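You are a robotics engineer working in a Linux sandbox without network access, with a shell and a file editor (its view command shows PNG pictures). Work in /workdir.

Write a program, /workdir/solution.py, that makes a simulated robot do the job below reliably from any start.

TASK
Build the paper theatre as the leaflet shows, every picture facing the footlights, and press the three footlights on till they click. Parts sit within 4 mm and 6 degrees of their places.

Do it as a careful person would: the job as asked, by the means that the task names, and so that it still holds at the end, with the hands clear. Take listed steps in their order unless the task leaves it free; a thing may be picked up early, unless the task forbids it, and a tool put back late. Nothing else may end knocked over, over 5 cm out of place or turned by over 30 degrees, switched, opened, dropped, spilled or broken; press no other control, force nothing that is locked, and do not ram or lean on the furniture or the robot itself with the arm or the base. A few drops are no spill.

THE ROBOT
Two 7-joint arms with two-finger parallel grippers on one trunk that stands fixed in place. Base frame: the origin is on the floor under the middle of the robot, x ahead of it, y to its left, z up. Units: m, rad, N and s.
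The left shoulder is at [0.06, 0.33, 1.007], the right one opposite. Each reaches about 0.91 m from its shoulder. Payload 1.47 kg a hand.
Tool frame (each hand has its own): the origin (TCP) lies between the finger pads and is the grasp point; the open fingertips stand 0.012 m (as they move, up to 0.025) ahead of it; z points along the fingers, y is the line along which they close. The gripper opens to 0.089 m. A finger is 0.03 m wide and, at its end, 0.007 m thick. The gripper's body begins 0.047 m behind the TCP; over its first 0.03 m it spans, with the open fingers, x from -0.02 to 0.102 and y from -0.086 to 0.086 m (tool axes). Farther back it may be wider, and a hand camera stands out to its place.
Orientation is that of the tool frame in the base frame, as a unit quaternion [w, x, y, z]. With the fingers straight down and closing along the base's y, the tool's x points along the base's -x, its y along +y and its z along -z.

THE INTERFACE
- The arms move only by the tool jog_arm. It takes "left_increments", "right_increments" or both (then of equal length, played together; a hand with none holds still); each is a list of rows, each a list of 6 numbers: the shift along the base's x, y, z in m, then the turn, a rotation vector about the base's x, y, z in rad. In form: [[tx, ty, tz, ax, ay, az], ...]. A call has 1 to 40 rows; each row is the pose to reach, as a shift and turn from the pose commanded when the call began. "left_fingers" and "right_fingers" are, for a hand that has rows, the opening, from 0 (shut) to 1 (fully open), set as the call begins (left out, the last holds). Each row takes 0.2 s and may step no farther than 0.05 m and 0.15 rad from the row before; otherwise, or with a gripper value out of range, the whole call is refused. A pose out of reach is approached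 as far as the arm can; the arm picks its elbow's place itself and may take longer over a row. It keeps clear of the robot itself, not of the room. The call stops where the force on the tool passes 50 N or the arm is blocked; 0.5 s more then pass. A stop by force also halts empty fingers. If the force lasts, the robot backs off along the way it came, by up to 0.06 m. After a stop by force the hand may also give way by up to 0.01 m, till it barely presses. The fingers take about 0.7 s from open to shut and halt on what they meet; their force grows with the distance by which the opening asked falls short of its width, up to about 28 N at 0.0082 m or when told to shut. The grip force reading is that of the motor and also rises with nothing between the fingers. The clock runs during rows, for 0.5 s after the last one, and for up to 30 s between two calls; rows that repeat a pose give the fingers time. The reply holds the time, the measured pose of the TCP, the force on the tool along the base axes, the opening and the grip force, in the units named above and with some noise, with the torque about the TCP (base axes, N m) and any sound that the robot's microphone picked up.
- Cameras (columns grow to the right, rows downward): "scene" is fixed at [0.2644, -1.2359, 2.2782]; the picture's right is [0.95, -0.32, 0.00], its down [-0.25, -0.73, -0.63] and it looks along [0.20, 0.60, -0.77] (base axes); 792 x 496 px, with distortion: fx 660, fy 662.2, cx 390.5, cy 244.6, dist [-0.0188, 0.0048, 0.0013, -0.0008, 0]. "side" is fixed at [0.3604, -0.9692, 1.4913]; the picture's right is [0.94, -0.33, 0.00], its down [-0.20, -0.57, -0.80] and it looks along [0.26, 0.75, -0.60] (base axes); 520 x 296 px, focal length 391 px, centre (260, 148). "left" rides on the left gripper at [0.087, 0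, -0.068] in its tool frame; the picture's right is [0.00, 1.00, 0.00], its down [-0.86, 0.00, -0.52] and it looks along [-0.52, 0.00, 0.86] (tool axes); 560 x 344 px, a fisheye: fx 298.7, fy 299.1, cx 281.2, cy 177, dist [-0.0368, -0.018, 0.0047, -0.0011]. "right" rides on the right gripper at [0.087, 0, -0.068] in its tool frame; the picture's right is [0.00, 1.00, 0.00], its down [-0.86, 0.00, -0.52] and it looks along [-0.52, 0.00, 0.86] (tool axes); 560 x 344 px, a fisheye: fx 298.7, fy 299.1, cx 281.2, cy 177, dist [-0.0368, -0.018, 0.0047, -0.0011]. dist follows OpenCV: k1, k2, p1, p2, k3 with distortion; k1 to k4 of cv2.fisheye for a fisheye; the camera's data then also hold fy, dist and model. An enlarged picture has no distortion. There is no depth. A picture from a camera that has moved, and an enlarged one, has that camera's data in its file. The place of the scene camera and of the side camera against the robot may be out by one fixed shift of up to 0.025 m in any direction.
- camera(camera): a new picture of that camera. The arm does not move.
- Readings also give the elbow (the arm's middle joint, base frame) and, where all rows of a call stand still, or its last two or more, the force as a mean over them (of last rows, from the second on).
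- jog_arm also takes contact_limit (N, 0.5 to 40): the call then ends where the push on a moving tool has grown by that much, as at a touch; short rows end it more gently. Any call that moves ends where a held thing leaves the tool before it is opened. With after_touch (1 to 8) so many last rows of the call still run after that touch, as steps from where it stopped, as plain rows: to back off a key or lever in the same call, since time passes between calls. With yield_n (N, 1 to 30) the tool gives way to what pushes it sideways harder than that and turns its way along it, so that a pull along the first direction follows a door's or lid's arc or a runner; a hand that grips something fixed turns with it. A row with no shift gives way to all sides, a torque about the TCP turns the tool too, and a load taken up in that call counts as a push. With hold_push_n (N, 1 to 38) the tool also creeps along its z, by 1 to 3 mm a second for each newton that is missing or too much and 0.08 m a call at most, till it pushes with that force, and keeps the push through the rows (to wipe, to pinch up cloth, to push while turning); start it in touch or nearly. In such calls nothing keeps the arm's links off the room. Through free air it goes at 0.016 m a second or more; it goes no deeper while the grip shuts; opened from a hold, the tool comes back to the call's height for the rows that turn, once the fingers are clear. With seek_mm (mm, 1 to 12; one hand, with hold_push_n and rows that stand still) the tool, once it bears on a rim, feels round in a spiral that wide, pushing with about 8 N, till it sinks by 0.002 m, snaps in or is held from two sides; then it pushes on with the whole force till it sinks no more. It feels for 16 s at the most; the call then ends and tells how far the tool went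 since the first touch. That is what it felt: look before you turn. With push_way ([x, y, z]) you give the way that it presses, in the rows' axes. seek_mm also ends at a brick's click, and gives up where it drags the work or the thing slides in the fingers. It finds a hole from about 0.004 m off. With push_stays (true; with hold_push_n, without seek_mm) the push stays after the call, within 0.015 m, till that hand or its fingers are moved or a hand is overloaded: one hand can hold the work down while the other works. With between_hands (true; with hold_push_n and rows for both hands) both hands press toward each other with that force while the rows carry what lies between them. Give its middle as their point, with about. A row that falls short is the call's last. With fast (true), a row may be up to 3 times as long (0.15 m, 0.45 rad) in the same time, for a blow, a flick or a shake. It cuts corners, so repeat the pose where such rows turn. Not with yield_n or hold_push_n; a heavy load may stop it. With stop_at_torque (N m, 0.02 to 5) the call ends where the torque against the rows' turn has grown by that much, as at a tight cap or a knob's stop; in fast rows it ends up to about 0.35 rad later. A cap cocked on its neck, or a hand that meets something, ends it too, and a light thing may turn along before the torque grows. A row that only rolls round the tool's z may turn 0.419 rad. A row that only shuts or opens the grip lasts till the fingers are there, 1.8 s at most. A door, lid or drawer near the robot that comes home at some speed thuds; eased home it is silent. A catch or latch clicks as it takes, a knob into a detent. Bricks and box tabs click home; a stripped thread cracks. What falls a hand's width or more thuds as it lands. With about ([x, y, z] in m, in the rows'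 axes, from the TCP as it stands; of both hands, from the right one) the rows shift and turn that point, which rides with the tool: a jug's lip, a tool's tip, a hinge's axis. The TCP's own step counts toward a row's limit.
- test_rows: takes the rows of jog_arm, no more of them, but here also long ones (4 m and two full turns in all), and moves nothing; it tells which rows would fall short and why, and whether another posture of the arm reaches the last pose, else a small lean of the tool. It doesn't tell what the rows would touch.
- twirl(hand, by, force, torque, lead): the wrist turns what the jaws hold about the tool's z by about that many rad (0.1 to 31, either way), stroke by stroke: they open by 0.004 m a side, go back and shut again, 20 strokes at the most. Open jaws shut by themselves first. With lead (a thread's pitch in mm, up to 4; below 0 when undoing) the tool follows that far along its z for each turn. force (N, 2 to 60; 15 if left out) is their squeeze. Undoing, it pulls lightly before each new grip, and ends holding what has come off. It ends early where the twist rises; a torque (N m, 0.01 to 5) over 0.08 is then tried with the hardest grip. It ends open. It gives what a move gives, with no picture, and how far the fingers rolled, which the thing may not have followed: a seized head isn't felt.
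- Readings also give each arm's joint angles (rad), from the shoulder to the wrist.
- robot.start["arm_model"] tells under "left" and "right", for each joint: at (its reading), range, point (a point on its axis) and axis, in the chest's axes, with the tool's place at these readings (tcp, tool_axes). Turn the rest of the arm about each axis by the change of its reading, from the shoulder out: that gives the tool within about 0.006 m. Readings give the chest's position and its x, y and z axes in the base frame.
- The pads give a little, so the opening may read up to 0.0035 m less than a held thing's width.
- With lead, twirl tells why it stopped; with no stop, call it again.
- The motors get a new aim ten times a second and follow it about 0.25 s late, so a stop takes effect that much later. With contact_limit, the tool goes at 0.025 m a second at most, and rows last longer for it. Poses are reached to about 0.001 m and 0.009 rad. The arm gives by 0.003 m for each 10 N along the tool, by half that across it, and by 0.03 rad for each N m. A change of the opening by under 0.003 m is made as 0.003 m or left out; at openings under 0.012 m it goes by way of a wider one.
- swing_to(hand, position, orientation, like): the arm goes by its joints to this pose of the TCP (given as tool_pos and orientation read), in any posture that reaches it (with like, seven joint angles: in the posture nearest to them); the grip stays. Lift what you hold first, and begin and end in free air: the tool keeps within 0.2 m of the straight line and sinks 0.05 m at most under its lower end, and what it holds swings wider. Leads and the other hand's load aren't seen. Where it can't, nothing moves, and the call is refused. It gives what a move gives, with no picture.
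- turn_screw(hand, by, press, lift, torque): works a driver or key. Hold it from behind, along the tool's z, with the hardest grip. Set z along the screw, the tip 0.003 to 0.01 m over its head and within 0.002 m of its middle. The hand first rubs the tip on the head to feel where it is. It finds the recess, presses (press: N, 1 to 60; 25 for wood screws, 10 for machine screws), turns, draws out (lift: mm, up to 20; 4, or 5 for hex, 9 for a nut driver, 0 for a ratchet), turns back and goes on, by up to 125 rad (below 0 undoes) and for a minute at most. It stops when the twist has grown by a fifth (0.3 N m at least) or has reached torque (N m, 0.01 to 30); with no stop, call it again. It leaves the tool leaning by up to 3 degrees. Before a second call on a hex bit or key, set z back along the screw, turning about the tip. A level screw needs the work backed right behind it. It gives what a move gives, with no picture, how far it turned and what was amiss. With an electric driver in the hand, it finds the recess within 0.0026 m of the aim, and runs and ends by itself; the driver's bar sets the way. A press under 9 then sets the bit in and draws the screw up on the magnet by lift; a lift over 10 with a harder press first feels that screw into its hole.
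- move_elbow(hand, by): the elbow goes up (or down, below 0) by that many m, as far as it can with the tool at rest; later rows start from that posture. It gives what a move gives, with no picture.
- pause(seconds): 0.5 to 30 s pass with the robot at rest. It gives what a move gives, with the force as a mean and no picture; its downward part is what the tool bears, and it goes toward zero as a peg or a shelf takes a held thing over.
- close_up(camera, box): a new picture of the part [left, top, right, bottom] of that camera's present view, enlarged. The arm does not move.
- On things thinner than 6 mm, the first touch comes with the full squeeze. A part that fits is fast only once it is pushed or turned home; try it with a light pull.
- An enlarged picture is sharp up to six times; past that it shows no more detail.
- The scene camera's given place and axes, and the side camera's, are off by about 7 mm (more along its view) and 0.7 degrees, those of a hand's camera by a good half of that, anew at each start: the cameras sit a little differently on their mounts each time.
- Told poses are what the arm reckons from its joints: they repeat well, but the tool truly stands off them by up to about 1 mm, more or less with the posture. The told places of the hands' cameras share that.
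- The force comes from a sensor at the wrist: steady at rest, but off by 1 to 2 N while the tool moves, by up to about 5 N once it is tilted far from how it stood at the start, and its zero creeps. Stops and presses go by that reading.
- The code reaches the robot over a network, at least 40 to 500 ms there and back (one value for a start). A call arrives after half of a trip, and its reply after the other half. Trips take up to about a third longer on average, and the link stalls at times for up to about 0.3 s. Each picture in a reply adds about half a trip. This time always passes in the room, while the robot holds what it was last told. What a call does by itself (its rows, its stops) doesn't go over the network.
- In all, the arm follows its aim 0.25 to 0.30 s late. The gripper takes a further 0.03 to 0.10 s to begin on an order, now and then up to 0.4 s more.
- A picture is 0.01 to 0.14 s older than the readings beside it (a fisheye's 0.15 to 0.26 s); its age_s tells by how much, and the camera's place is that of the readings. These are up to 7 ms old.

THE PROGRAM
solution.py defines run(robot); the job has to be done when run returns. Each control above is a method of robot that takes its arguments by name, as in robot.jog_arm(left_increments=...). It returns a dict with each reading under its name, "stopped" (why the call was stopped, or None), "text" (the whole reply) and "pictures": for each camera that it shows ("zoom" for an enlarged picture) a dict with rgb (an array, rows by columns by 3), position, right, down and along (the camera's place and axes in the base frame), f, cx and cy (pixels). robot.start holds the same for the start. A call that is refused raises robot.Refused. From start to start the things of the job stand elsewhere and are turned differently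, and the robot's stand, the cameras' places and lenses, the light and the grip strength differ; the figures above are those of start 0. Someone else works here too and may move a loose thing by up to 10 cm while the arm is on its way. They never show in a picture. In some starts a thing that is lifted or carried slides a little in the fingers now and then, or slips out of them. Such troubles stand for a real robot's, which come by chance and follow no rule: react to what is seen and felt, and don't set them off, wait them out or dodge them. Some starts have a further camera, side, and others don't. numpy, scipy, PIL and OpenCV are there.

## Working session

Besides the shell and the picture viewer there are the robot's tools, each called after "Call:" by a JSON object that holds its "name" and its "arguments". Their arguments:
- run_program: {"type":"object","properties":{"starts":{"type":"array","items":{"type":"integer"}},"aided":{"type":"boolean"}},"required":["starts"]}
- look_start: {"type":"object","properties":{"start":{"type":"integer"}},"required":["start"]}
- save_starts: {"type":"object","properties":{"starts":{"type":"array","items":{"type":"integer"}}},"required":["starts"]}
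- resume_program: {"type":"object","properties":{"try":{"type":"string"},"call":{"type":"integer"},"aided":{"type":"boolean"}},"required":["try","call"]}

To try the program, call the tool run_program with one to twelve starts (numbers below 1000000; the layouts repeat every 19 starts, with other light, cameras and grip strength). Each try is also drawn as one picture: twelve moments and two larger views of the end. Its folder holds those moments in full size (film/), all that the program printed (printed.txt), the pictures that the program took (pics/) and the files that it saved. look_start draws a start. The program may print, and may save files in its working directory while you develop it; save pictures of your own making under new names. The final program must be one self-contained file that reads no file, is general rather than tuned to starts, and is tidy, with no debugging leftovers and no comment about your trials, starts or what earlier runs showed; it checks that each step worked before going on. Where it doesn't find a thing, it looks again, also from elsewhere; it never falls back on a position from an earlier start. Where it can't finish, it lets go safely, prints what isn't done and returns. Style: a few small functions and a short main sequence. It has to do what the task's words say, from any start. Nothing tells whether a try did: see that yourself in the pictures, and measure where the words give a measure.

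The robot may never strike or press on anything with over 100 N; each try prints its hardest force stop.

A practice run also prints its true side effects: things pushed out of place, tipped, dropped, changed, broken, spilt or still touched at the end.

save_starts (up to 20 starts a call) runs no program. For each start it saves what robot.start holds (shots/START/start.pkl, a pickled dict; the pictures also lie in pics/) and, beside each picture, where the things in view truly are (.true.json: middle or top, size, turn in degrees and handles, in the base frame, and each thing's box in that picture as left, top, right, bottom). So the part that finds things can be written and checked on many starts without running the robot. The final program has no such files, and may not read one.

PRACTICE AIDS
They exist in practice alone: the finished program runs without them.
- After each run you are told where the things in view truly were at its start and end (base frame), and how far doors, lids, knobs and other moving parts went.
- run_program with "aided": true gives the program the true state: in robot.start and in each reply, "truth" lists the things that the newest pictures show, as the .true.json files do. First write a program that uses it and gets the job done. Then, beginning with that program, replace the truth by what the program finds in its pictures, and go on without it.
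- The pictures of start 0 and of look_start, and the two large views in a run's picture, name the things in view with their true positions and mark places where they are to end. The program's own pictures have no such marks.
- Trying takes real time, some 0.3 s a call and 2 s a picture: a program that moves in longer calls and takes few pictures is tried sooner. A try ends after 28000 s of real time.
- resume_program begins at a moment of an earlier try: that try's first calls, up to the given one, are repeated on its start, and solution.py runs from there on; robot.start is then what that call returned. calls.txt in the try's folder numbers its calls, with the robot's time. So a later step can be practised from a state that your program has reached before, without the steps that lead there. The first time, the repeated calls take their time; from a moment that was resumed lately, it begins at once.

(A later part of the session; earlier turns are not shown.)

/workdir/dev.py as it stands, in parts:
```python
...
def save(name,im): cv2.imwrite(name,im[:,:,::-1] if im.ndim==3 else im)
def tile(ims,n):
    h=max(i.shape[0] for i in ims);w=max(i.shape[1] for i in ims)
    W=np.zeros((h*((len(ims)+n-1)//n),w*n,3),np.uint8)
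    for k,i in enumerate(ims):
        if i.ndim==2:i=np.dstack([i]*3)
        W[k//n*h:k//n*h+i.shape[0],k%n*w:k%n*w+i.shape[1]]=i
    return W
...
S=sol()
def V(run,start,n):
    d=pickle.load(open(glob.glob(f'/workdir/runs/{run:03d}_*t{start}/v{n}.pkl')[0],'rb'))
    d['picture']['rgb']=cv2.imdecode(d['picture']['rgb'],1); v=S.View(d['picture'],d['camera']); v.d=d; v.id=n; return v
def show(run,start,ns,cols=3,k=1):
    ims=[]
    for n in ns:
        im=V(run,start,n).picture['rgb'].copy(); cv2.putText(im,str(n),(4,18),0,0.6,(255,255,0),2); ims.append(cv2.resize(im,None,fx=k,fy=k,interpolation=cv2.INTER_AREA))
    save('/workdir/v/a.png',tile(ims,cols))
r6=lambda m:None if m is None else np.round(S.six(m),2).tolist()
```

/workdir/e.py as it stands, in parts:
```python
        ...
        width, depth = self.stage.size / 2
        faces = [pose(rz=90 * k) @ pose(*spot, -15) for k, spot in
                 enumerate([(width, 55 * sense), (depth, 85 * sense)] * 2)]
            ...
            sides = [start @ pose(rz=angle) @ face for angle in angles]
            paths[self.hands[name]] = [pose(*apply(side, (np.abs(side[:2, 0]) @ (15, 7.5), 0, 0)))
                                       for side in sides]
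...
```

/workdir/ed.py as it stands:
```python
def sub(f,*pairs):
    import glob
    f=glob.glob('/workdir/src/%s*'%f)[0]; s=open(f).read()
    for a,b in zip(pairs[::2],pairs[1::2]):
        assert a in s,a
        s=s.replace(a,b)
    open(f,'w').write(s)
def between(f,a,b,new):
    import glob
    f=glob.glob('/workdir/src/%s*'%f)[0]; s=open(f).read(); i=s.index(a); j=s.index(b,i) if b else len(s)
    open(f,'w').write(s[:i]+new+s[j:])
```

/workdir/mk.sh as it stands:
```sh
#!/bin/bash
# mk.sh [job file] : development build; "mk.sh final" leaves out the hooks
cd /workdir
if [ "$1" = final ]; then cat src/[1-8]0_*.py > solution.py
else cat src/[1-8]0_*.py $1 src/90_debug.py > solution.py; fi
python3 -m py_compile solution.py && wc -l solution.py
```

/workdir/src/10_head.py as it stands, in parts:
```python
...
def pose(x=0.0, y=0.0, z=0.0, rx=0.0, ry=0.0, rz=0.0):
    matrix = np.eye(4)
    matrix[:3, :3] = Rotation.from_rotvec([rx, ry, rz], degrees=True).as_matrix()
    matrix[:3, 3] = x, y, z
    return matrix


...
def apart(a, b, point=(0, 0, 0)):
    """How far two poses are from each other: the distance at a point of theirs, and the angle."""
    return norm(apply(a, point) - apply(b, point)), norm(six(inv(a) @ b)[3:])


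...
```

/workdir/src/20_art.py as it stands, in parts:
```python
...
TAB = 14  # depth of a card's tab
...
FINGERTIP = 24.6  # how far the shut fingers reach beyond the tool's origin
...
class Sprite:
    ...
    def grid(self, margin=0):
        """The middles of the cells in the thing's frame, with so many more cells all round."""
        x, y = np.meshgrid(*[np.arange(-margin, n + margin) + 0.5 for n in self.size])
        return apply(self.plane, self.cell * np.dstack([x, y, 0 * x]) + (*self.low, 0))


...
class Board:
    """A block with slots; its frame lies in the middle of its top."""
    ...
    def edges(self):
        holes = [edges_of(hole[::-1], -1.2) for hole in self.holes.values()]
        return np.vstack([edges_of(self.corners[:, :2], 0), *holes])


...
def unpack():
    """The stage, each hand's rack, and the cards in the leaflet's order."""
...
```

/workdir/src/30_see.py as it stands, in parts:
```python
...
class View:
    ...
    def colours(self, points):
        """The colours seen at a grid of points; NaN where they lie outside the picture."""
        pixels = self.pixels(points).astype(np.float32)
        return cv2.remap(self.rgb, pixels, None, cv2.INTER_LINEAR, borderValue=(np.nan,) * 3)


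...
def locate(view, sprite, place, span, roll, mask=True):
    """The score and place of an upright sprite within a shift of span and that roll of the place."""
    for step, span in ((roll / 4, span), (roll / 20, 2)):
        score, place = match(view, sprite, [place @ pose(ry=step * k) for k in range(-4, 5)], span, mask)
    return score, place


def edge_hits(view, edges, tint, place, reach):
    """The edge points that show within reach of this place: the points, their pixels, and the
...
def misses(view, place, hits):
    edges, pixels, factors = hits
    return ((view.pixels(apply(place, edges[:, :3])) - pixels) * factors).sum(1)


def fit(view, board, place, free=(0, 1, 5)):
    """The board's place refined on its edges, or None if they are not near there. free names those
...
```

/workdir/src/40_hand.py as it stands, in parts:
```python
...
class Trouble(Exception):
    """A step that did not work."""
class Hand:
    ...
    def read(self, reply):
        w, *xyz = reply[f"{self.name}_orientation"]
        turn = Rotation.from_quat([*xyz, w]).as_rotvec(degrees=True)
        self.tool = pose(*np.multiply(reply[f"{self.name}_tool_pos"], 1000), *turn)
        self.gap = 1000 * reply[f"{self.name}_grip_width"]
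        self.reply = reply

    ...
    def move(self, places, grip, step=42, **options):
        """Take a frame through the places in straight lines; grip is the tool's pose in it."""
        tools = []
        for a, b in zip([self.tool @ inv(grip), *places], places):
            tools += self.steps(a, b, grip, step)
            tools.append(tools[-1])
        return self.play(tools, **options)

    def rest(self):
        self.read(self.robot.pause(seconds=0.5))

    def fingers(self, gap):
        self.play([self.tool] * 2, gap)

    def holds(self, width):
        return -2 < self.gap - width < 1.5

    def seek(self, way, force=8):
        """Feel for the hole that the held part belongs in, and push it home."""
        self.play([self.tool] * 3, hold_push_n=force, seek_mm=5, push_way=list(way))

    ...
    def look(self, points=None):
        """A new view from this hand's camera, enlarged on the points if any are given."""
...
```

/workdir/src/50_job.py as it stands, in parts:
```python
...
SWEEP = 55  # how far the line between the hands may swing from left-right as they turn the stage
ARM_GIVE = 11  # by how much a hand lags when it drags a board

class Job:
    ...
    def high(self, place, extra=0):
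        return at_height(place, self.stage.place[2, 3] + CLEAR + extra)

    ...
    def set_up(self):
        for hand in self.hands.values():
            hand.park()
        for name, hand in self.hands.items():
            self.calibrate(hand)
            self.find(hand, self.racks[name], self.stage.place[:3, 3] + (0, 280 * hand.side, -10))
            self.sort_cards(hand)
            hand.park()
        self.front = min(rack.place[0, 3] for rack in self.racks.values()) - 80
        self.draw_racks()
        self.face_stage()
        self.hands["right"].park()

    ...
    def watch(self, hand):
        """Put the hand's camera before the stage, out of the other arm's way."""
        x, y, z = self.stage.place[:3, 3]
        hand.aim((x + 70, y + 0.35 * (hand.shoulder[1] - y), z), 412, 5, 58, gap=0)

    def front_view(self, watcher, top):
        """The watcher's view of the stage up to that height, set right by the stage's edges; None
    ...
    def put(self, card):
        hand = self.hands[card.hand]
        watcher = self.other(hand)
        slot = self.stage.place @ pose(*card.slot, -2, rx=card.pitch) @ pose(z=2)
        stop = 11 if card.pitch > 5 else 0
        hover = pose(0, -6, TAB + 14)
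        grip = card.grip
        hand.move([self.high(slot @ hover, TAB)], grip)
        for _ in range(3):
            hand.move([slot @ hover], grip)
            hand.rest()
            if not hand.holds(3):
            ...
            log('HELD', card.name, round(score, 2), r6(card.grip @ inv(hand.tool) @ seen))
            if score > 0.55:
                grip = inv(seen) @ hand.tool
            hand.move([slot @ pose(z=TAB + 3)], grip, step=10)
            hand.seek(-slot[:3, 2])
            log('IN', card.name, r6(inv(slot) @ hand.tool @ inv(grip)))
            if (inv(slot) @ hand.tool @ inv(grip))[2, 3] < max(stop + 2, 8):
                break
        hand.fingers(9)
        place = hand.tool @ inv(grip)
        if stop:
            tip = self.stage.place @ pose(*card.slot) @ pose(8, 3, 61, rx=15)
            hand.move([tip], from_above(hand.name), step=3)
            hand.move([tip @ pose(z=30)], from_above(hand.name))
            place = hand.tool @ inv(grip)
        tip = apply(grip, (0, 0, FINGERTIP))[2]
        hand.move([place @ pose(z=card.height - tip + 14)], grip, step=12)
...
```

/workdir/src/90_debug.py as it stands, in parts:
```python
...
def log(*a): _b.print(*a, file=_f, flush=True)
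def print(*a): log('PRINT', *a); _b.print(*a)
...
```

```bash
cd /workdir && python3 - <<'E'
from ed import *
sub('50','pose(*spot, -15)','pose(*spot, -7)','(15, 7.5)','(15, 8.5)')
E
./mk.sh; cat > lg.sh <<'E'
#!/bin/bash
# lg.sh run [pattern]
for d in /workdir/runs/$(printf %03d $1)_*; do echo "--- $(basename $d)"; grep -h "${2:-STAGE\|^HELD\|^IN \|^SEATED\|Trouble\|Error\|^real}" $d/log.txt | cut -c1-${3:-150}; done
E
chmod +x lg.sh
```

```text
809 solution.py
```

Call:
{"name": "run_program", "arguments": {"starts": [0,11,7,2], "aided": true}}

```text
start 0: the program ran to its end; ended at 413 s after 144 calls; force stops 0; side effects: none; picture: runs/014_start0/film.png
truly, at the start (base frame, m): theatre stage middle [0.693, -0.146, 0.758], turned 90.0 degrees; night sky backdrop middle [0.779, 0.136, 0.814], turned -90.0 degrees; pine cut-out middle [0.72, 0.21, 0.81], turned -90.0 degrees; pine cut-out middle [0.783, -0.497, 0.81], turned -80.0 degrees; cottage cut-out middle [0.635, -0.37, 0.782], turned -80.0 degrees; left oak cut-out middle [0.774, -0.43, 0.809], turned -80.0 degrees; right oak cut-out middle [0.72, 0.063, 0.809], turned -90.0 degrees; deer cut-out middle [0.656, 0.135, 0.785], turned -90.0 degrees; fern cut-out middle [0.655, 0.21, 0.77], turned -90.0 degrees; fern cut-out middle [0.658, -0.508, 0.77], turned -80.0 degrees; fox cut-out middle [0.656, 0.06, 0.774], turned -90.0 degrees; toadstool cut-out middle [0.647, -0.439, 0.769], turned -80.0 degrees; hare cut-out middle [0.6, 0.209, 0.773], turned -90.0 degrees; left curtain pillar middle [0.719, 0.133, 0.819], turned -90.0 degrees; right curtain pillar middle [0.76, -0.346, 0.819], turned -80.0 degrees; star crest middle [0.601, 0.104, 0.768], turned -90.0 degrees
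truly, at the end (base frame, m): theatre stage middle [0.585, -0.158, 0.758], turned -90.0 degrees; night sky backdrop middle [0.65, -0.159, 0.825], turned -90.0 degrees; pine cut-out middle [0.72, 0.21, 0.81], turned -90.0 degrees; pine cut-out middle [0.749, -0.499, 0.81], turned -81.0 degrees; cottage cut-out middle [0.627, -0.153, 0.793], turned -90.0 degrees; left oak cut-out middle [0.738, -0.433, 0.809], turned -81.0 degrees; right oak cut-out middle [0.72, 0.063, 0.809], turned -90.0 degrees; deer cut-out middle [0.656, 0.135, 0.785], turned -90.0 degrees; fern cut-out middle [0.655, 0.21, 0.77], turned -90.0 degrees; fern cut-out middle [0.623, -0.509, 0.77], turned -81.0 degrees; fox cut-out middle [0.656, 0.06, 0.774], turned -90.0 degrees; toadstool cut-out middle [0.612, -0.44, 0.769], turned -81.0 degrees; hare cut-out middle [0.6, 0.209, 0.773], turned -90.0 degrees; left curtain pillar middle [0.719, 0.133, 0.819], turned -90.0 degrees; right curtain pillar middle [0.729, -0.348, 0.819], turned -81.0 degrees; star crest middle [0.601, 0.104, 0.768], turned -90.0 degrees
<run_path>.Trouble: stage moved

start 11: the program ran to its end; ended at 244 s after 106 calls; force stops 0; side effects: none; picture: runs/014_start11/film.png
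truly, at the start (base frame, m): theatre stage middle [0.619, -0.046, 0.758], turned -94.0 degrees; night sky backdrop middle [0.726, 0.226, 0.814], turned -94.0 degrees; pine cut-out middle [0.673, 0.305, 0.81], turned -94.0 degrees; pine cut-out middle [0.725, -0.399, 0.81], turned -92.0 degrees; cottage cut-out middle [0.606, -0.244, 0.782], turned -92.0 degrees; left oak cut-out middle [0.729, -0.331, 0.809], turned -92.0 degrees; right oak cut-out middle [0.661, 0.158, 0.809], turned -94.0 degrees; deer cut-out middle [0.603, 0.235, 0.785], turned -94.0 degrees; fern cut-out middle [0.608, 0.309, 0.77], turned -94.0 degrees; fern cut-out middle [0.6, -0.384, 0.77], turned -92.0 degrees; fox cut-out middle [0.598, 0.16, 0.774], turned -94.0 degrees; toadstool cut-out middle [0.603, -0.314, 0.769], turned -92.0 degrees; hare cut-out middle [0.554, 0.313, 0.773], turned -94.0 degrees; left curtain pillar middle [0.666, 0.228, 0.819], turned -94.0 degrees; right curtain pillar middle [0.733, -0.246, 0.819], turned -92.0 degrees; star crest middle [0.546, 0.209, 0.768], turned -94.0 degrees
truly, at the end (base frame, m): theatre stage middle [0.547, -0.035, 0.758], turned -91.0 degrees; night sky backdrop middle [0.613, -0.036, 0.825], turned -91.0 degrees; pine cut-out middle [0.673, 0.305, 0.81], turned -94.0 degrees; pine cut-out middle [0.725, -0.399, 0.81], turned -92.0 degrees; cottage cut-out middle [0.589, -0.03, 0.793], turned -91.0 degrees; left oak cut-out middle [0.729, -0.331, 0.809], turned -92.0 degrees; right oak cut-out middle [0.661, 0.158, 0.809], turned -94.0 degrees; deer cut-out middle [0.603, 0.235, 0.785], turned -94.0 degrees; fern cut-out middle [0.608, 0.309, 0.77], turned -94.0 degrees; fern cut-out middle [0.6, -0.384, 0.77], turned -92.0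 degrees; fox cut-out middle [0.598, 0.16, 0.774], turned -94.0 degrees; toadstool cut-out middle [0.603, -0.314, 0.769], turned -92.0 degrees; hare cut-out middle [0.554, 0.313, 0.773], turned -94.0 degrees; left curtain pillar middle [0.666, 0.228, 0.819], turned -94.0 degrees; right curtain pillar middle [0.733, -0.246, 0.819], turned -92.0 degrees; star crest middle [0.546, 0.209, 0.768], turned -94.0 degrees
<run_path>.Trouble: stage moved

start 7: the program ran to its end; ended at 276 s after 103 calls; force stops 0; side effects: none; picture: runs/014_start7/film.png
truly, at the start (base frame, m): theatre stage middle [0.66, -0.004, 0.758], turned -173.0 degrees; night sky backdrop middle [0.787, 0.241, 0.814], turned -88.0 degrees; pine cut-out middle [0.726, 0.314, 0.81], turned -88.0 degrees; pine cut-out middle [0.771, -0.37, 0.81], turned -88.0 degrees; cottage cut-out middle [0.641, -0.224, 0.782], turned -88.0 degrees; left oak cut-out middle [0.77, -0.302, 0.809], turned -88.0 degrees; right oak cut-out middle [0.73, 0.166, 0.809], turned -88.0 degrees; deer cut-out middle [0.664, 0.237, 0.785], turned -88.0 degrees; fern cut-out middle [0.661, 0.311, 0.77], turned -88.0 degrees; fern cut-out middle [0.645, -0.364, 0.77], turned -88.0 degrees; fox cut-out middle [0.667, 0.161, 0.774], turned -88.0 degrees; toadstool cut-out middle [0.643, -0.294, 0.769], turned -88.0 degrees; hare cut-out middle [0.606, 0.309, 0.773], turned -88.0 degrees; left curtain pillar middle [0.727, 0.236, 0.819], turned -88.0 degrees; right curtain pillar middle [0.768, -0.218, 0.819], turned -88.0 degrees; star crest middle [0.61, 0.204, 0.768], turned -88.0 degrees
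truly, at the end (base frame, m): theatre stage middle [0.596, -0.031, 0.758], turned -95.0 degrees; night sky backdrop middle [0.664, -0.038, 0.825], turned -95.0 degrees; pine cut-out middle [0.712, 0.32, 0.81], turned -88.0 degrees; pine cut-out middle [0.764, -0.378, 0.81], turned -89.0 degrees; cottage cut-out middle [0.635, -0.232, 0.782], turned -89.0 degrees; left oak cut-out middle [0.763, -0.311, 0.809], turned -88.0 degrees; right oak cut-out middle [0.717, 0.172, 0.809], turned -88.0 degrees; deer cut-out middle [0.649, 0.243, 0.785], turned -88.0 degrees; fern cut-out middle [0.646, 0.317, 0.77], turned -88.0 degrees; fern cut-out middle [0.639, -0.371, 0.77], turned -89.0 degrees; fox cut-out middle [0.652, 0.167, 0.774], turned -88.0 degrees; toadstool cut-out middle [0.637, -0.302, 0.769], turned -89.0 degrees; hare cut-out middle [0.592, 0.315, 0.773], turned -88.0 degrees; left curtain pillar middle [0.714, 0.242, 0.819], turned -88.0 degrees; right curtain pillar middle [0.765, -0.226, 0.819], turned -89.0 degrees; star crest middle [0.595, 0.211, 0.768], turned -88.0 degrees
<run_path>.Trouble: stage moved

start 2: the program ran to its end; ended at 213 s after 85 calls; force stops 0; side effects: none; picture: runs/014_start2/film.png
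truly, at the start (base frame, m): theatre stage middle [0.643, -0.194, 0.758], turned -13.0 degrees; night sky backdrop middle [0.718, 0.085, 0.814], turned -90.0 degrees; pine cut-out middle [0.66, 0.16, 0.81], turned -90.0 degrees; pine cut-out middle [0.723, -0.571, 0.81], turned -91.0 degrees; cottage cut-out middle [0.602, -0.418, 0.782], turned -91.0 degrees; left oak cut-out middle [0.727, -0.503, 0.809], turned -91.0 degrees; right oak cut-out middle [0.658, 0.012, 0.809], turned -90.0 degrees; deer cut-out middle [0.595, 0.086, 0.785], turned -90.0 degrees; fern cut-out middle [0.595, 0.16, 0.77], turned -90.0 degrees; fern cut-out middle [0.598, -0.558, 0.77], turned -91.0 degrees; fox cut-out middle [0.595, 0.01, 0.774], turned -90.0 degrees; toadstool cut-out middle [0.6, -0.488, 0.769], turned -91.0 degrees; hare cut-out middle [0.54, 0.16, 0.773], turned -90.0 degrees; left curtain pillar middle [0.658, 0.083, 0.819], turned -90.0 degrees; right curtain pillar middle [0.729, -0.418, 0.819], turned -91.0 degrees; star crest middle [0.54, 0.055, 0.768], turned -90.0 degrees
truly, at the end (base frame, m): theatre stage middle [0.548, -0.199, 0.758], turned -85.0 degrees; night sky backdrop middle [0.615, -0.193, 0.825], turned -85.0 degrees; pine cut-out middle [0.66, 0.16, 0.81], turned -90.0 degrees; pine cut-out middle [0.723, -0.571, 0.81], turned -91.0 degrees; cottage cut-out middle [0.602, -0.418, 0.782], turned -91.0 degrees; left oak cut-out middle [0.727, -0.503, 0.809], turned -91.0 degrees; right oak cut-out middle [0.658, 0.012, 0.809], turned -90.0 degrees; deer cut-out middle [0.595, 0.086, 0.785], turned -90.0 degrees; fern cut-out middle [0.595, 0.16, 0.77], turned -90.0 degrees; fern cut-out middle [0.598, -0.558, 0.77], turned -91.0 degrees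; fox cut-out middle [0.595, 0.01, 0.774], turned -90.0 degrees; toadstool cut-out middle [0.6, -0.488, 0.769], turned -91.0 degrees; hare cut-out middle [0.54, 0.16, 0.773], turned -90.0 degrees; left curtain pillar middle [0.658, 0.083, 0.819], turned -90.0 degrees; right curtain pillar middle [0.729, -0.418, 0.819], turned -91.0 degrees; star crest middle [0.54, 0.055, 0.768], turned -90.0 degrees
<run_path>.Trouble: stage moved
```

```bash
cd /workdir; ./lg.sh 14; sed -n '/===== backdrop/,$p' runs/014_start7/log.txt | grep -A30 "HELD" | cut -c1-220 | head -20;  sed -n '/HELD cottage/,$p' runs/014_start11/log.txt | cut -c1-220 | head -18
```

```text
--- 014_start0
STAGE [587.57, -159.94, 769.18, 0.0, 0.0, 88.26] goal [596.0, -155.84]
STAGE [585.23, -160.08, 769.18, 0.0, 0.0, -6.0] goal [596.0, -155.84]
STAGE [585.09, -161.28, 769.18, 0.0, 0.0, -87.26] goal [596.0, -155.84]
STAGE [611.35, -149.26, 769.18, 0.0, 0.0, -88.37] goal [596.0, -155.84]
STAGE [588.68, -161.27, 769.18, -0.0, -0.0, -90.88] goal [596.0, -155.84]
HELD backdrop 0.54 [1.0, -0.0, 0.01, -0.0, 0.6, -0.0]
IN backdrop [-1.56, -0.22, 0.03, -0.24, 0.16, 0.11]
SEATED backdrop 0.62 [-1.0, 0.0, -0.49, 0.0, 0.8, 0.0]
HELD cottage 0.91 [0.5, 0.0, -2.5, 0.0, -0.6, 0.0]
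IN cottage [-2.41, -0.67, 4.01, 0.2, -0.11, 0.83]
    raise Trouble('stage moved')
<run_path>.Trouble: stage moved
PRINT <run_path>.Trouble: stage moved
real 456 cpu 28
--- 014_start11
STAGE [551.14, -36.98, 770.38, -0.0, -0.0, -98.21] goal [544.92, -37.18]
STAGE [551.09, -36.86, 770.38, 0.0, 0.0, -89.93] goal [544.92, -37.18]
HELD backdrop 0.72 [-1.0, -0.0, -1.0, 0.0, -0.0, -0.0]
IN backdrop [0.32, 0.63, -0.14, -0.56, 0.05, -0.19]
SEATED backdrop 0.7 [0.5, -0.0, -0.5, 0.0, 0.0, -0.0]
HELD cottage 0.91 [-0.5, 0.0, -2.0, 0.0, -0.0, 0.0]
IN cottage [-3.02, -0.67, 3.96, 0.03, 0.31, -0.1]
    raise Trouble('stage moved')
<run_path>.Trouble: stage moved
PRINT <run_path>.Trouble: stage moved
real 282 cpu 21
--- 014_start2
STAGE [546.05, -199.28, 770.01, 0.0, 0.0, -12.87] goal [537.97, -201.69]
STAGE [547.41, -199.87, 770.01, 0.0, 0.0, -87.24] goal [537.97, -201.69]
HELD backdrop 0.53 [-0.5, 0.0, -2.5, 0.0, -0.0, 0.0]
IN backdrop [-2.88, -1.63, 2.5, 0.5, -0.86, 1.74]
    raise Trouble('stage moved')
<run_path>.Trouble: stage moved
PRINT <run_path>.Trouble: stage moved
real 238 cpu 19
--- 014_start7
STAGE [596.1, -27.88, 769.84, -0.0, -0.0, -173.07] goal [592.67, -30.42]
STAGE [592.52, -28.0, 769.84, -0.0, -0.0, -92.38] goal [592.67, -30.42]
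HELD backdrop 0.73 [1.0, 0.0, -2.5, -0.0, -0.0, 0.0]
IN backdrop [7.1, 2.22, -1.63, 1.2, -0.13, -2.1]
    raise Trouble('stage moved')
<run_path>.Trouble: stage moved
PRINT <run_path>.Trouble: stage moved
real 316 cpu 21
HELD backdrop 0.73 [1.0, 0.0, -2.5, -0.0, -0.0, 0.0]
  #98 t251.9 l put n3 at [661.5, -14.0, 916.3] e [0.3, 0.0, 0.1, -0.0, 0.0, 0.1] F [-0.3, 0.3, -0.3] gap 2.8 25.0 q7 -1.7 
  #99 t270.4 l seek/put n3 at [661.0, -20.8, 897.5] e [-0.5, -6.8, -18.8, -0.1, -1.2, -2.2] F [2.6, 4.6, 7.8] gap 3.1 25.1 q7 -1.7 
     TEXT the left tool went since the first touch: [-0.0011, -0.0063, -0.0004]
IN backdrop [7.1, 2.22, -1.63, 1.2, -0.13, -2.1]
  #100 t272.0 l fingers/put n2 at [661.0, -20.8, 897.3] e [0.0, 0.0, -0.2, -0.1, -0.2, -0.3] F [-0.3, 0.1, 0.2] gap 8.1 0.0 q7 -1.7 
  #101 t273.7 l put n5 at [655.5, -24.6, 918.3] e [-4.8, -3.9, -6.5, 0.1, 1.0, 0.6] F [-0.1, 0.3, -0.3] gap 8.1 0.1 q7 -1.7 
  #102 t275.6 l put n2 at [654.8, -20.2, 947.8] e [-0.2, 0.1, -0.8, 0.2, 0.2, 0.1] F [-0.4, 0.2, 0.1] gap 8.1 0.1 q7 -1.6 
  #103 view 27 r front_view/put (560, 560)
   fit v27 stage from [592.52, -28.0, 769.84, -0.0, -0.0, -92.38] moved [3.77, 2.99, 0.0, 0.0, 0.0, -2.33]
Traceback (most recent call last):
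  File "solution.py", line 807, in run
    try: _run(_Spy(robot))
         ~~~~^^^^^^^^^^^^^
  File "solution.py", line 743, in run
    build(job)
    ~~~~~^^^^^
  File "solution.py", line 734, in build
    job.install(job.cards[0])
    ~~~~~~~~~~~^^^^^^^^^^^^^^
HELD cottage 0.91 [-0.5, 0.0, -2.0, 0.0, -0.0, 0.0]
  #99 t218.4 r put n3 at [575.6, -40.5, 859.2] e [0.2, -0.2, -0.1, 0.3, 0.2, -0.4] F [0.0, 0.1, -0.3] gap 2.7 24.8 q7 -0.8 
  #100 t236.2 r seek/put n3 at [577.2, -37.7, 846.3] e [1.6, 2.8, -12.9, 0.0, -0.2, 0.3] F [-0.4, -4.4, 9.2] gap 3.7 25.3 q7 -0.8 
     TEXT the right tool went since the first touch: [-0.0017, 0.0025, -0.0044]
IN cottage [-3.02, -0.67, 3.96, 0.03, 0.31, -0.1]
  #101 t237.6 r fingers/put n2 at [577.6, -37.5, 847.5] e [0.4, 0.2, 1.2, -0.1, -0.2, -0.3] F [0.6, -0.3, 2.5] gap 8.2 0.5 q7 -0.8 
  #102 t240.0 r put n9 at [586.6, -37.5, 849.1] e [-3.1, 2.3, -6.0, 0.4, 0.7, 0.9] F [-1.3, 0.0, 1.6] gap 8.2 0.0 q7 -0.8 
  #103 t241.0 r put n2 at [582.2, -40.0, 883.0] e [0.2, -0.2, -1.1, -0.1, -0.2, -0.1] F [0.4, 0.2, -0.1] gap 8.2 0.1 q7 -0.8 
  #104 t242.2 r put n3 at [575.9, -39.7, 904.9] e [-0.3, 0.3, -0.3, 0.1, 0.1, 0.2] F [0.0, 0.0, -0.3] gap 8.2 0.1 q7 -0.8 
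  #105 t243.4 r put n3 at [575.9, -39.8, 952.7] e [-0.5, 0.2, 0.3, -0.1, 0.1, 0.1] F [0.1, 0.3, -0.3] gap 8.2 0.1 q7 -0.8 
  #106 view 26 l front_view/put (560, 560)
   fit v26 stage from [551.09, -36.86, 770.38, 0.0, 0.0, -89.93] moved [-2.47, -3.58, 0.0, 0.0, 0.0, -0.95]
Traceback (most recent call last):
  File "solution.py", line 807, in run
    try: _run(_Spy(robot))
         ~~~~^^^^^^^^^^^^^
  File "solution.py", line 743, in run
    build(job)
```

```bash
cd /workdir && for s in 0 7; do grep "drag/" runs/014_start$s/log.txt | cut -c1-170 | sed 's/ gap.*//' | awk 'NR%4!=1'; done; grep -h SWIVEL runs/014_*/log.txt | sed -e 's/_orientation[^|]*|//g' -e 's/_joint angles[^|]*|//g' | grep -o "SWIVEL [-0-9.]*\|stopped[^|]*\|short[^|]*\|other arm[^|]*"; grep -h "fit v.* stage" runs/014_*/log.txt | tail -n 100 | grep -v "moved None" | wc -l; for s in 0 11 7 2; do grep -A1 "front_view" runs/014_start$s/log.txt | grep -o "view [0-9]* .\|moved.*" | paste - -; done
```

```text
  #46 t116.5 r drag/draw_racks n2 at [623.8, -471.8, 783.9] e [0.5, -0.3, 4.7, 0.1, 0.1, -0.0] F [-0.2, 0.0, 0.6]
  #47 t121.4 r drag/draw_racks n19 at [596.9, -473.8, 783.7] e [14.6, -2.0, -0.2, -0.1, -2.4, -0.1] F [10.9, -0.5, 24.2]
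  #48 t124.2 r drag/draw_racks n9 at [582.2, -472.0, 952.1] e [-14.7, 1.8, -21.7, 0.2, 2.4, 0.1] F [0.0, -0.3, 0.2]
  #55 t143.0 r drag/face_stage n2 at [652.7, -150.7, 794.6] e [-0.1, -0.2, 6.8, -0.0, -0.3, 0.2] F [-0.2, 0.0, 1.0]
  #56 t149.4 r drag/face_stage n27 at [557.0, -158.1, 794.4] e [11.9, 2.7, -0.2, 0.5, -1.9, -0.2] F [3.9, 0.4, 27.8]
  #57 t152.2 r drag/face_stage n9 at [545.7, -161.2, 953.2] e [-11.3, -3.1, -20.6, -0.4, 2.0, 0.0] F [-0.2, -0.2, 0.2]
  #89 t269.9 r drag/face_stage n2 at [621.1, -143.1, 794.5] e [0.2, 0.3, 6.7, -0.3, -0.0, -0.0] F [-0.4, -0.3, 0.3]
  #90 t273.9 r drag/face_stage n15 at [647.8, -131.8, 794.6] e [5.9, 0.9, 0.1, 0.2, -1.1, -0.2] F [-3.3, -2.1, 23.7]
  #91 t276.7 r drag/face_stage n9 at [642.0, -132.8, 956.6] e [-5.8, -1.0, -17.2, -0.2, 1.0, 0.2] F [0.0, -0.2, 0.2]
  #97 t294.2 r drag/face_stage n2 at [574.5, -166.0, 794.5] e [-0.1, -1.0, 6.7, 0.4, 0.1, -0.2] F [0.0, 0.0, 0.4]
  #98 t298.2 r drag/face_stage n15 at [561.4, -170.8, 794.6] e [12.4, 6.1, 0.1, 0.2, -2.3, 0.2] F [7.9, 4.9, 23.9]
  #99 t301.0 r drag/face_stage n9 at [549.1, -176.9, 954.3] e [-12.3, -6.1, -19.5, -0.3, 2.3, -0.2] F [-0.2, -0.2, -0.1]
  #46 t105.8 r drag/draw_racks n2 at [615.7, -322.4, 783.3] e [0.1, 0.1, 4.7, -0.0, 0.2, -0.3] F [-0.2, -0.2, 0.8]
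  #47 t109.5 r drag/draw_racks n15 at [608.1, -330.6, 783.2] e [11.2, 3.8, -0.1, 0.1, -1.9, 0.2] F [3.9, 3.9, 25.2]
  #48 t112.0 r drag/draw_racks n9 at [596.8, -333.9, 954.7] e [-11.3, -3.3, -19.7, -0.2, 1.8, -0.3] F [0.3, 0.0, 0.1]
  #55 t128.5 l drag/draw_racks n2 at [637.2, 207.6, 782.9] e [0.0, 0.0, 4.5, 0.2, -0.1, -0.2] F [-0.3, -0.3, 1.0]
  #56 t132.2 l drag/draw_racks n15 at [621.7, 214.0, 782.8] e [11.3, -3.5, -0.1, -0.2, -2.0, -0.2] F [2.5, -1.9, 28.2]
  #57 t135.5 l drag/draw_racks n9 at [610.0, 218.1, 951.8] e [-11.7, 4.1, -22.6, 0.2, 2.0, 0.3] F [-0.1, -0.1, -0.1]
  #64 t153.7 r drag/face_stage n2 at [621.7, -19.0, 794.3] e [-0.2, -0.2, 5.9, 0.1, 0.1, 0.2] F [0.6, 0.3, 0.5]
  #65 t159.8 r drag/face_stage n27 at [555.1, -44.1, 794.5] e [10.1, 5.3, 0.2, 0.5, -1.8, -0.0] F [3.1, 1.1, 27.9]
  #66 t162.3 r drag/face_stage n9 at [545.8, -49.8, 952.4] e [-9.3, -5.7, -22.0, -0.4, 1.7, -0.1] F [0.6, 0.4, -0.1]
SWIVEL -97.2305291699112
SWIVEL -84.0030386101503
SWIVEL 8.20566042325741
SWIVEL -77.13495051759789
SWIVEL 83.06653734333413
55
view 30 r	moved [-0.77, 1.2, 0.0, 0.0, 0.0, -0.06]
view 31 r	moved [-0.74, 1.17, 0.0, 0.0, 0.0, -0.06]
view 33 l	moved [-1.12, -1.89, 0.0, 0.0, 0.0, -0.11]
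view 34 l	moved [-2.92, -5.18, 0.0, 0.0, 0.0, 0.08]
view 22 r	moved [-0.57, 0.08, 0.0, 0.0, 0.0, 0.1]
view 23 r	moved [-0.5, -0.06, 0.0, 0.0, 0.0, 0.05]
view 25 l	moved [0.61, 0.46, 0.0, 0.0, 0.0, -0.39]
view 26 l	moved [-2.47, -3.58, 0.0, 0.0, 0.0, -0.95]
view 26 r	moved [0.21, -0.42, 0.0, 0.0, 0.0, 0.04]
view 27 r	moved [3.77, 2.99, 0.0, 0.0, 0.0, -2.33]
view 22 r	moved [-0.77, 0.08, 0.0, 0.0, 0.0, -0.03]
view 23 r	moved [-0.73, 0.93, 0.0, 0.0, 0.0, 2.13]
```

```bash
cd /workdir && grep " view " runs/014_start11/log.txt | cut -c1-60 | head -26 | paste - - ; python3 -c "
from dev import *
show(14,11,[7,8,24,22,25,26],3,1)"
```

```text
  #4 view 1 r guesses/calibrate (344, 560)	  #7 view 2 r calibrate (560, 560)
  #10 view 3 r calibrate (560, 560)	  #13 view 4 r calibrate (560, 560)
  #16 view 5 r calibrate (560, 560)	  #18 view 6 r guesses/find (344, 560)
  #20 view 7 r find (560, 560)	  #22 view 8 r sort_cards (560, 560)
  #25 view 9 l guesses/calibrate (344, 560)	  #28 view 10 l calibrate (560, 560)
  #31 view 11 l calibrate (560, 560)	  #34 view 12 l calibrate (560, 560)
  #37 view 13 l calibrate (560, 560)	  #39 view 14 l guesses/find (344, 560)
  #41 view 15 l find (560, 560)	  #43 view 16 l sort_cards (560, 560)
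  #50 view 17 r guesses/find/face_stage (344, 560)	  #52 view 18 r find/face_stage (560, 560)
  #63 view 19 r guesses/find/face_stage (344, 560)	  #65 view 20 r find/face_stage (560, 560)
  #69 view 21 l still_there/pick (560, 560)	  #79 view 22 r front_view/put (560, 560)
  #85 view 23 r front_view/put (560, 560)	  #88 view 24 r still_there/pick (560, 560)
  #98 view 25 l front_view/put (560, 560)	  #106 view 26 l front_view/put (560, 560)
```

View /workdir/v/a.png

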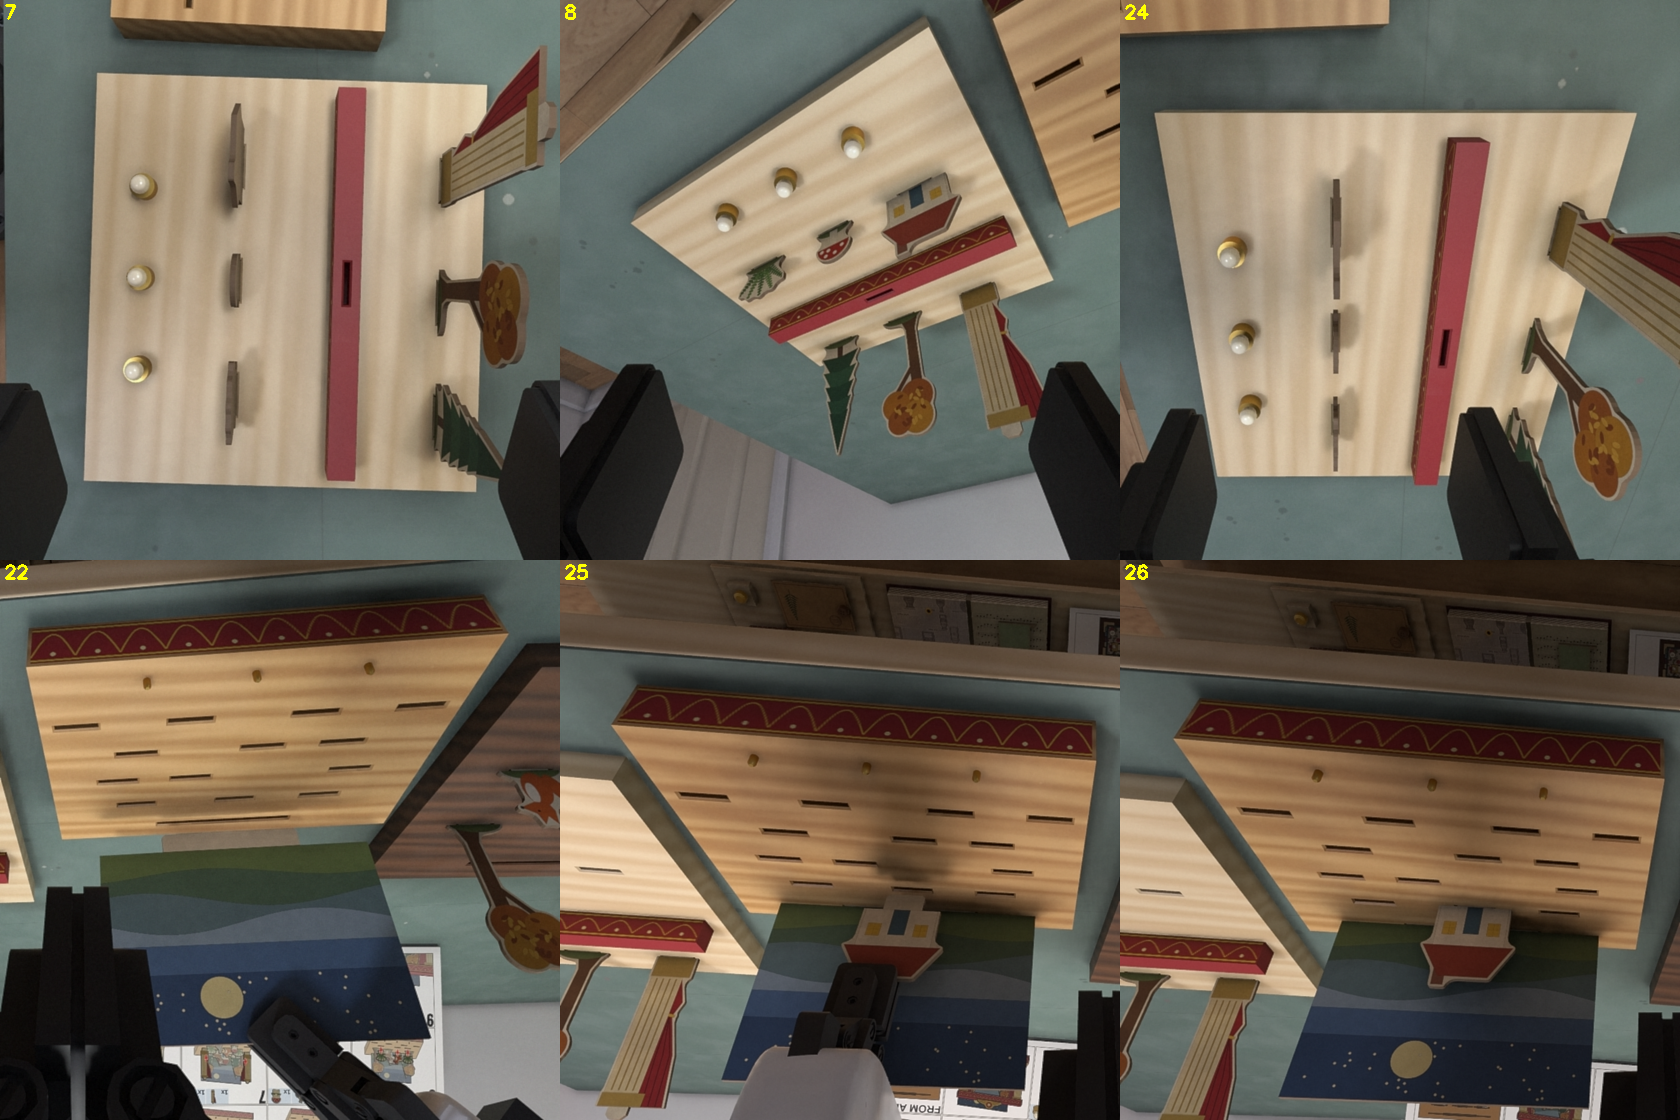

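```bash
cd /workdir && cat > e.py <<'E'
from dev import *
import re
pose,inv,apply=S.pose,S.inv,S.apply
stage,racks,cards=S.unpack(); R=racks['right']
ims=[]
for st in (0,2,7,11):
    L=open(f'runs/014_start{st}/log.txt').read()
    m=re.search(r'fit v7 pale rack from (\[.*?\]) moved (\[.*?\])',L); P=pose(*eval(m[1]))@pose(*eval(m[2]))
    for n in (7,8):
        v=V(14,st,n); p=S.fit(v,R,P,(0,1,2,5))
        out=[]
        for size in ((228,16),(230,16)):
            B=S.Board('beam','red',size,[(0,0)],tint=(1,-1.3,0))
            b=S.fit(v,B,p@pose(0,35,20),(0,1,2,5)); out.append(r6(inv(p)@b))
        h=S.edge_hits(v,B.edges(),B.tint,b,1); ms=S.misses(v,b,h); e=h[0]
        print(st,n,round(p[2,3],1),out,[round(np.median(ms[(e[:,2]==z)&(np.abs(e[:,k])>.9)]),2) for z in (0,-1.2) for k in (3,4)])
        x,y=np.meshgrid(np.arange(-75,75,.2),np.arange(-70,-106,-.2))
        ims.append(np.nan_to_num(v.colours(apply(p,np.dstack([x,y,0*x+13.5])))).astype(np.uint8))
        for u in (-55,0,55): cv2.drawMarker(ims[-1],(int((u+75)*5),90),(255,0,0),0,8)
save('v/a.png',tile(ims,2))
E
python3 e.py
```

```text
0 7 759.3 [[0.01, 35.14, 19.62, 0.0, 0.0, 0.02], [0.01, 35.55, 16.81, 0.0, 0.0, 0.02]] [np.float64(-0.01), np.float64(0.0), np.float64(0.22), np.float64(0.38)]
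0 8 759.6 [[-14.57, 23.9, 31.72, 0.0, 0.0, -0.08], [-15.37, 24.06, 31.55, 0.0, 0.0, -0.08]] [np.float64(-0.13), np.float64(-0.01), np.float64(nan), np.float64(-0.38)]
2 7 759.1 [[0.03, 35.15, 19.31, 0.0, 0.0, -0.02], [-0.01, 35.49, 16.39, 0.0, 0.0, -0.02]] [np.float64(-0.03), np.float64(0.02), np.float64(0.29), np.float64(0.17)]
2 8 759.1 [[-8.03, 26.9, 27.38, 0.0, 0.0, -0.01], [-9.15, 26.8, 27.46, 0.0, 0.0, -0.01]] [np.float64(-0.13), np.float64(0.04), np.float64(nan), np.float64(-0.12)]
7 7 758.9 [[0.02, 35.09, 19.36, 0.0, 0.0, -0.01], [-0.02, 35.5, 16.53, 0.0, 0.0, -0.01]] [np.float64(0.02), np.float64(-0.0), np.float64(0.14), np.float64(0.21)]
7 8 758.9 [[-8.12, 27.27, 27.37, 0.0, 0.0, -0.0], [-9.04, 27.44, 27.21, 0.0, 0.0, 0.01]] [np.float64(0.05), np.float64(0.02), np.float64(nan), np.float64(-0.25)]
11 7 760.5 [[0.06, 34.98, 19.42, 0.0, 0.0, -0.03], [0.01, 35.39, 16.44, 0.0, 0.0, -0.03]] [np.float64(0.03), np.float64(0.01), np.float64(0.15), np.float64(0.25)]
11 8 760.4 [[-9.65, 25.01, 29.18, 0.0, 0.0, -0.01], [-10.34, 25.33, 28.85, 0.0, 0.0, -0.01]] [np.float64(-0.06), np.float64(0.02), np.float64(nan), np.float64(-0.1)]
numpy/_core/fromnumeric.py:3860: RuntimeWarning: Mean of empty slice.
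  return _methods._mean(a, axis=axis, dtype=dtype,
numpy/_core/_methods.py:144: RuntimeWarning: invalid value encountered in scalar divide
  ret = ret.dtype.type(ret / rcount)
```

View /workdir/v/a.png

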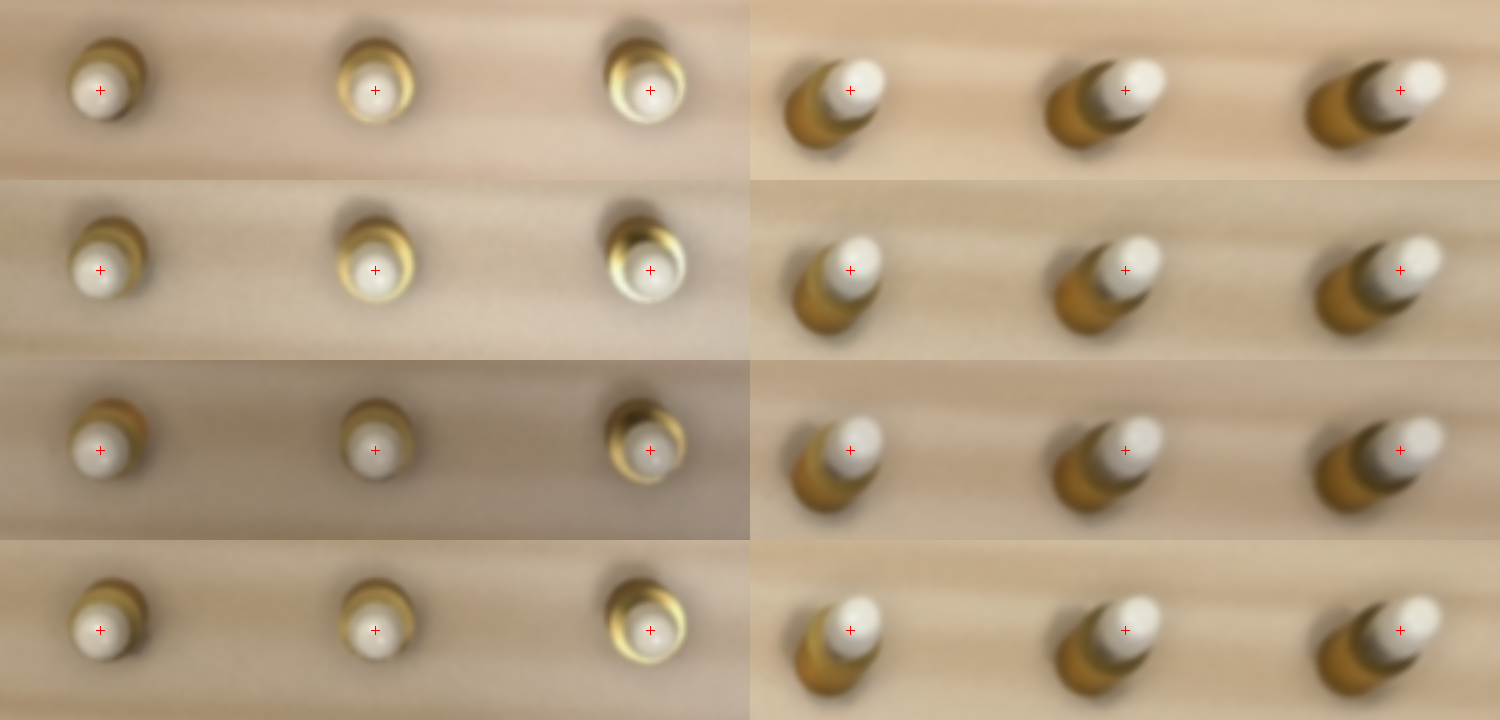

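```bash
cd /workdir && cat > e.py <<'E'
from ed import *
sub('50','ARM_GIVE = 11','ARM_GIVE = 7',"280 * hand.side, -10)","280 * hand.side, -10.5)","racks.values()) - 80","racks.values()) - 84",
"y + 0.35 * (hand.shoulder[1] - y), z)","y + hand.side * max(120, 0.35 * abs(hand.shoulder[1] - y)), z)")
between('50',"        slot = self.stage.place @ pose(*card.slot, -2","        hand.fingers(9)",'''        seat = pose(*card.slot, -2, rx=card.pitch) @ pose(z=2)
        slot = self.stage.place @ seat
        stop = 10.5 if card.pitch > 5 else 0
        hover = pose(0, -6, TAB + 14)
        grip = card.grip
        hand.move([self.high(slot @ hover, TAB)], grip)
        for _ in range(3):
            hand.move([slot @ hover], grip)
            hand.rest()
            if not hand.holds(3):
                raise Trouble('lost on the way')
            place = fit(hand.look(apply(self.stage.place, self.stage.edges()[:, :3])), self.stage, self.stage.place)
            log('OWN', card.name, r6(place))
            if place is not None and apart(place, self.stage.place)[0] < 5:
                self.stage.place = place
            slot = self.stage.place @ seat
            view = self.front_view(watcher, card.height + 40)
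            if view is None:
                raise Trouble('stage moved')
            local = apply(inv(grip), card.sprite.grid())
            mask = (np.abs(local[..., 0]) > 22) | (local[..., 2] > FINGERTIP + 6)
            score, seen = locate(view, card.sprite, hand.tool @ inv(grip), 12, 12, mask)
            log('HELD', card.name, round(score, 2), r6(card.grip @ inv(hand.tool) @ seen))
            if score > 0.45:
                grip = inv(seen) @ hand.tool
            hand.move([slot @ pose(z=TAB + 4)], grip, step=10)
            hand.move([slot @ pose(z=stop)], grip, step=4, contact_limit=7)
            log('IN', card.name, r6(inv(slot) @ hand.tool @ inv(grip)))
            if (inv(slot) @ hand.tool @ inv(grip))[2, 3] > max(stop + 2, 9):
                hand.seek(-slot[:3, 2])
                log('SEEK', card.name, r6(inv(slot) @ hand.tool @ inv(grip)))
            if (inv(slot) @ hand.tool @ inv(grip))[2, 3] < max(stop + 2, 9):
                break
''')
sub('40','seek_mm=5','seek_mm=4')
E
python3 e.py && ./mk.sh; cat > tab.py <<'E'
import sys,glob,re
for d in sorted(glob.glob('/workdir/runs/%03d_*'%int(sys.argv[1]))):
    if len(sys.argv)>2 and d.split('start')[-1] not in sys.argv[2:]: continue
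    print('\n---',d.split('/')[-1],end='')
    for l in open(d+'/log.txt'):
        k=l.split(' ')[0]; m=re.search(r'\[.*\]',l); x=eval(m[0]) if m and k in('OWN','HELD','IN','SEEK','SEATED') else None
        if k=='=====': print('\n%-16s'%l[6:-1],end='')
        elif k=='OWN': print(' own', '%.1f,%.1f,%.1f'%(x[0],x[1],x[5]) if x else None,end='')
        elif k in('HELD','SEATED'): print(' %s %s %.1f,%.1f,%.1f'%(k[0],l.split(' [')[0].split()[-1],x[0],x[2],x[4]),end='')
        elif k in('IN','SEEK'): print(' %s %.1f,%.1f,%.1f'%(k,*x[:3]),end='')
        elif k=='PRINT': print(' !',l[6:-1],end='')
        elif 'TEXT' in l and re.search('left the tool|passed its|ound|thud|other arm',l): print(' <',l.strip()[5:100],'>',end='')
print()
E
```

```text
818 solution.py
```

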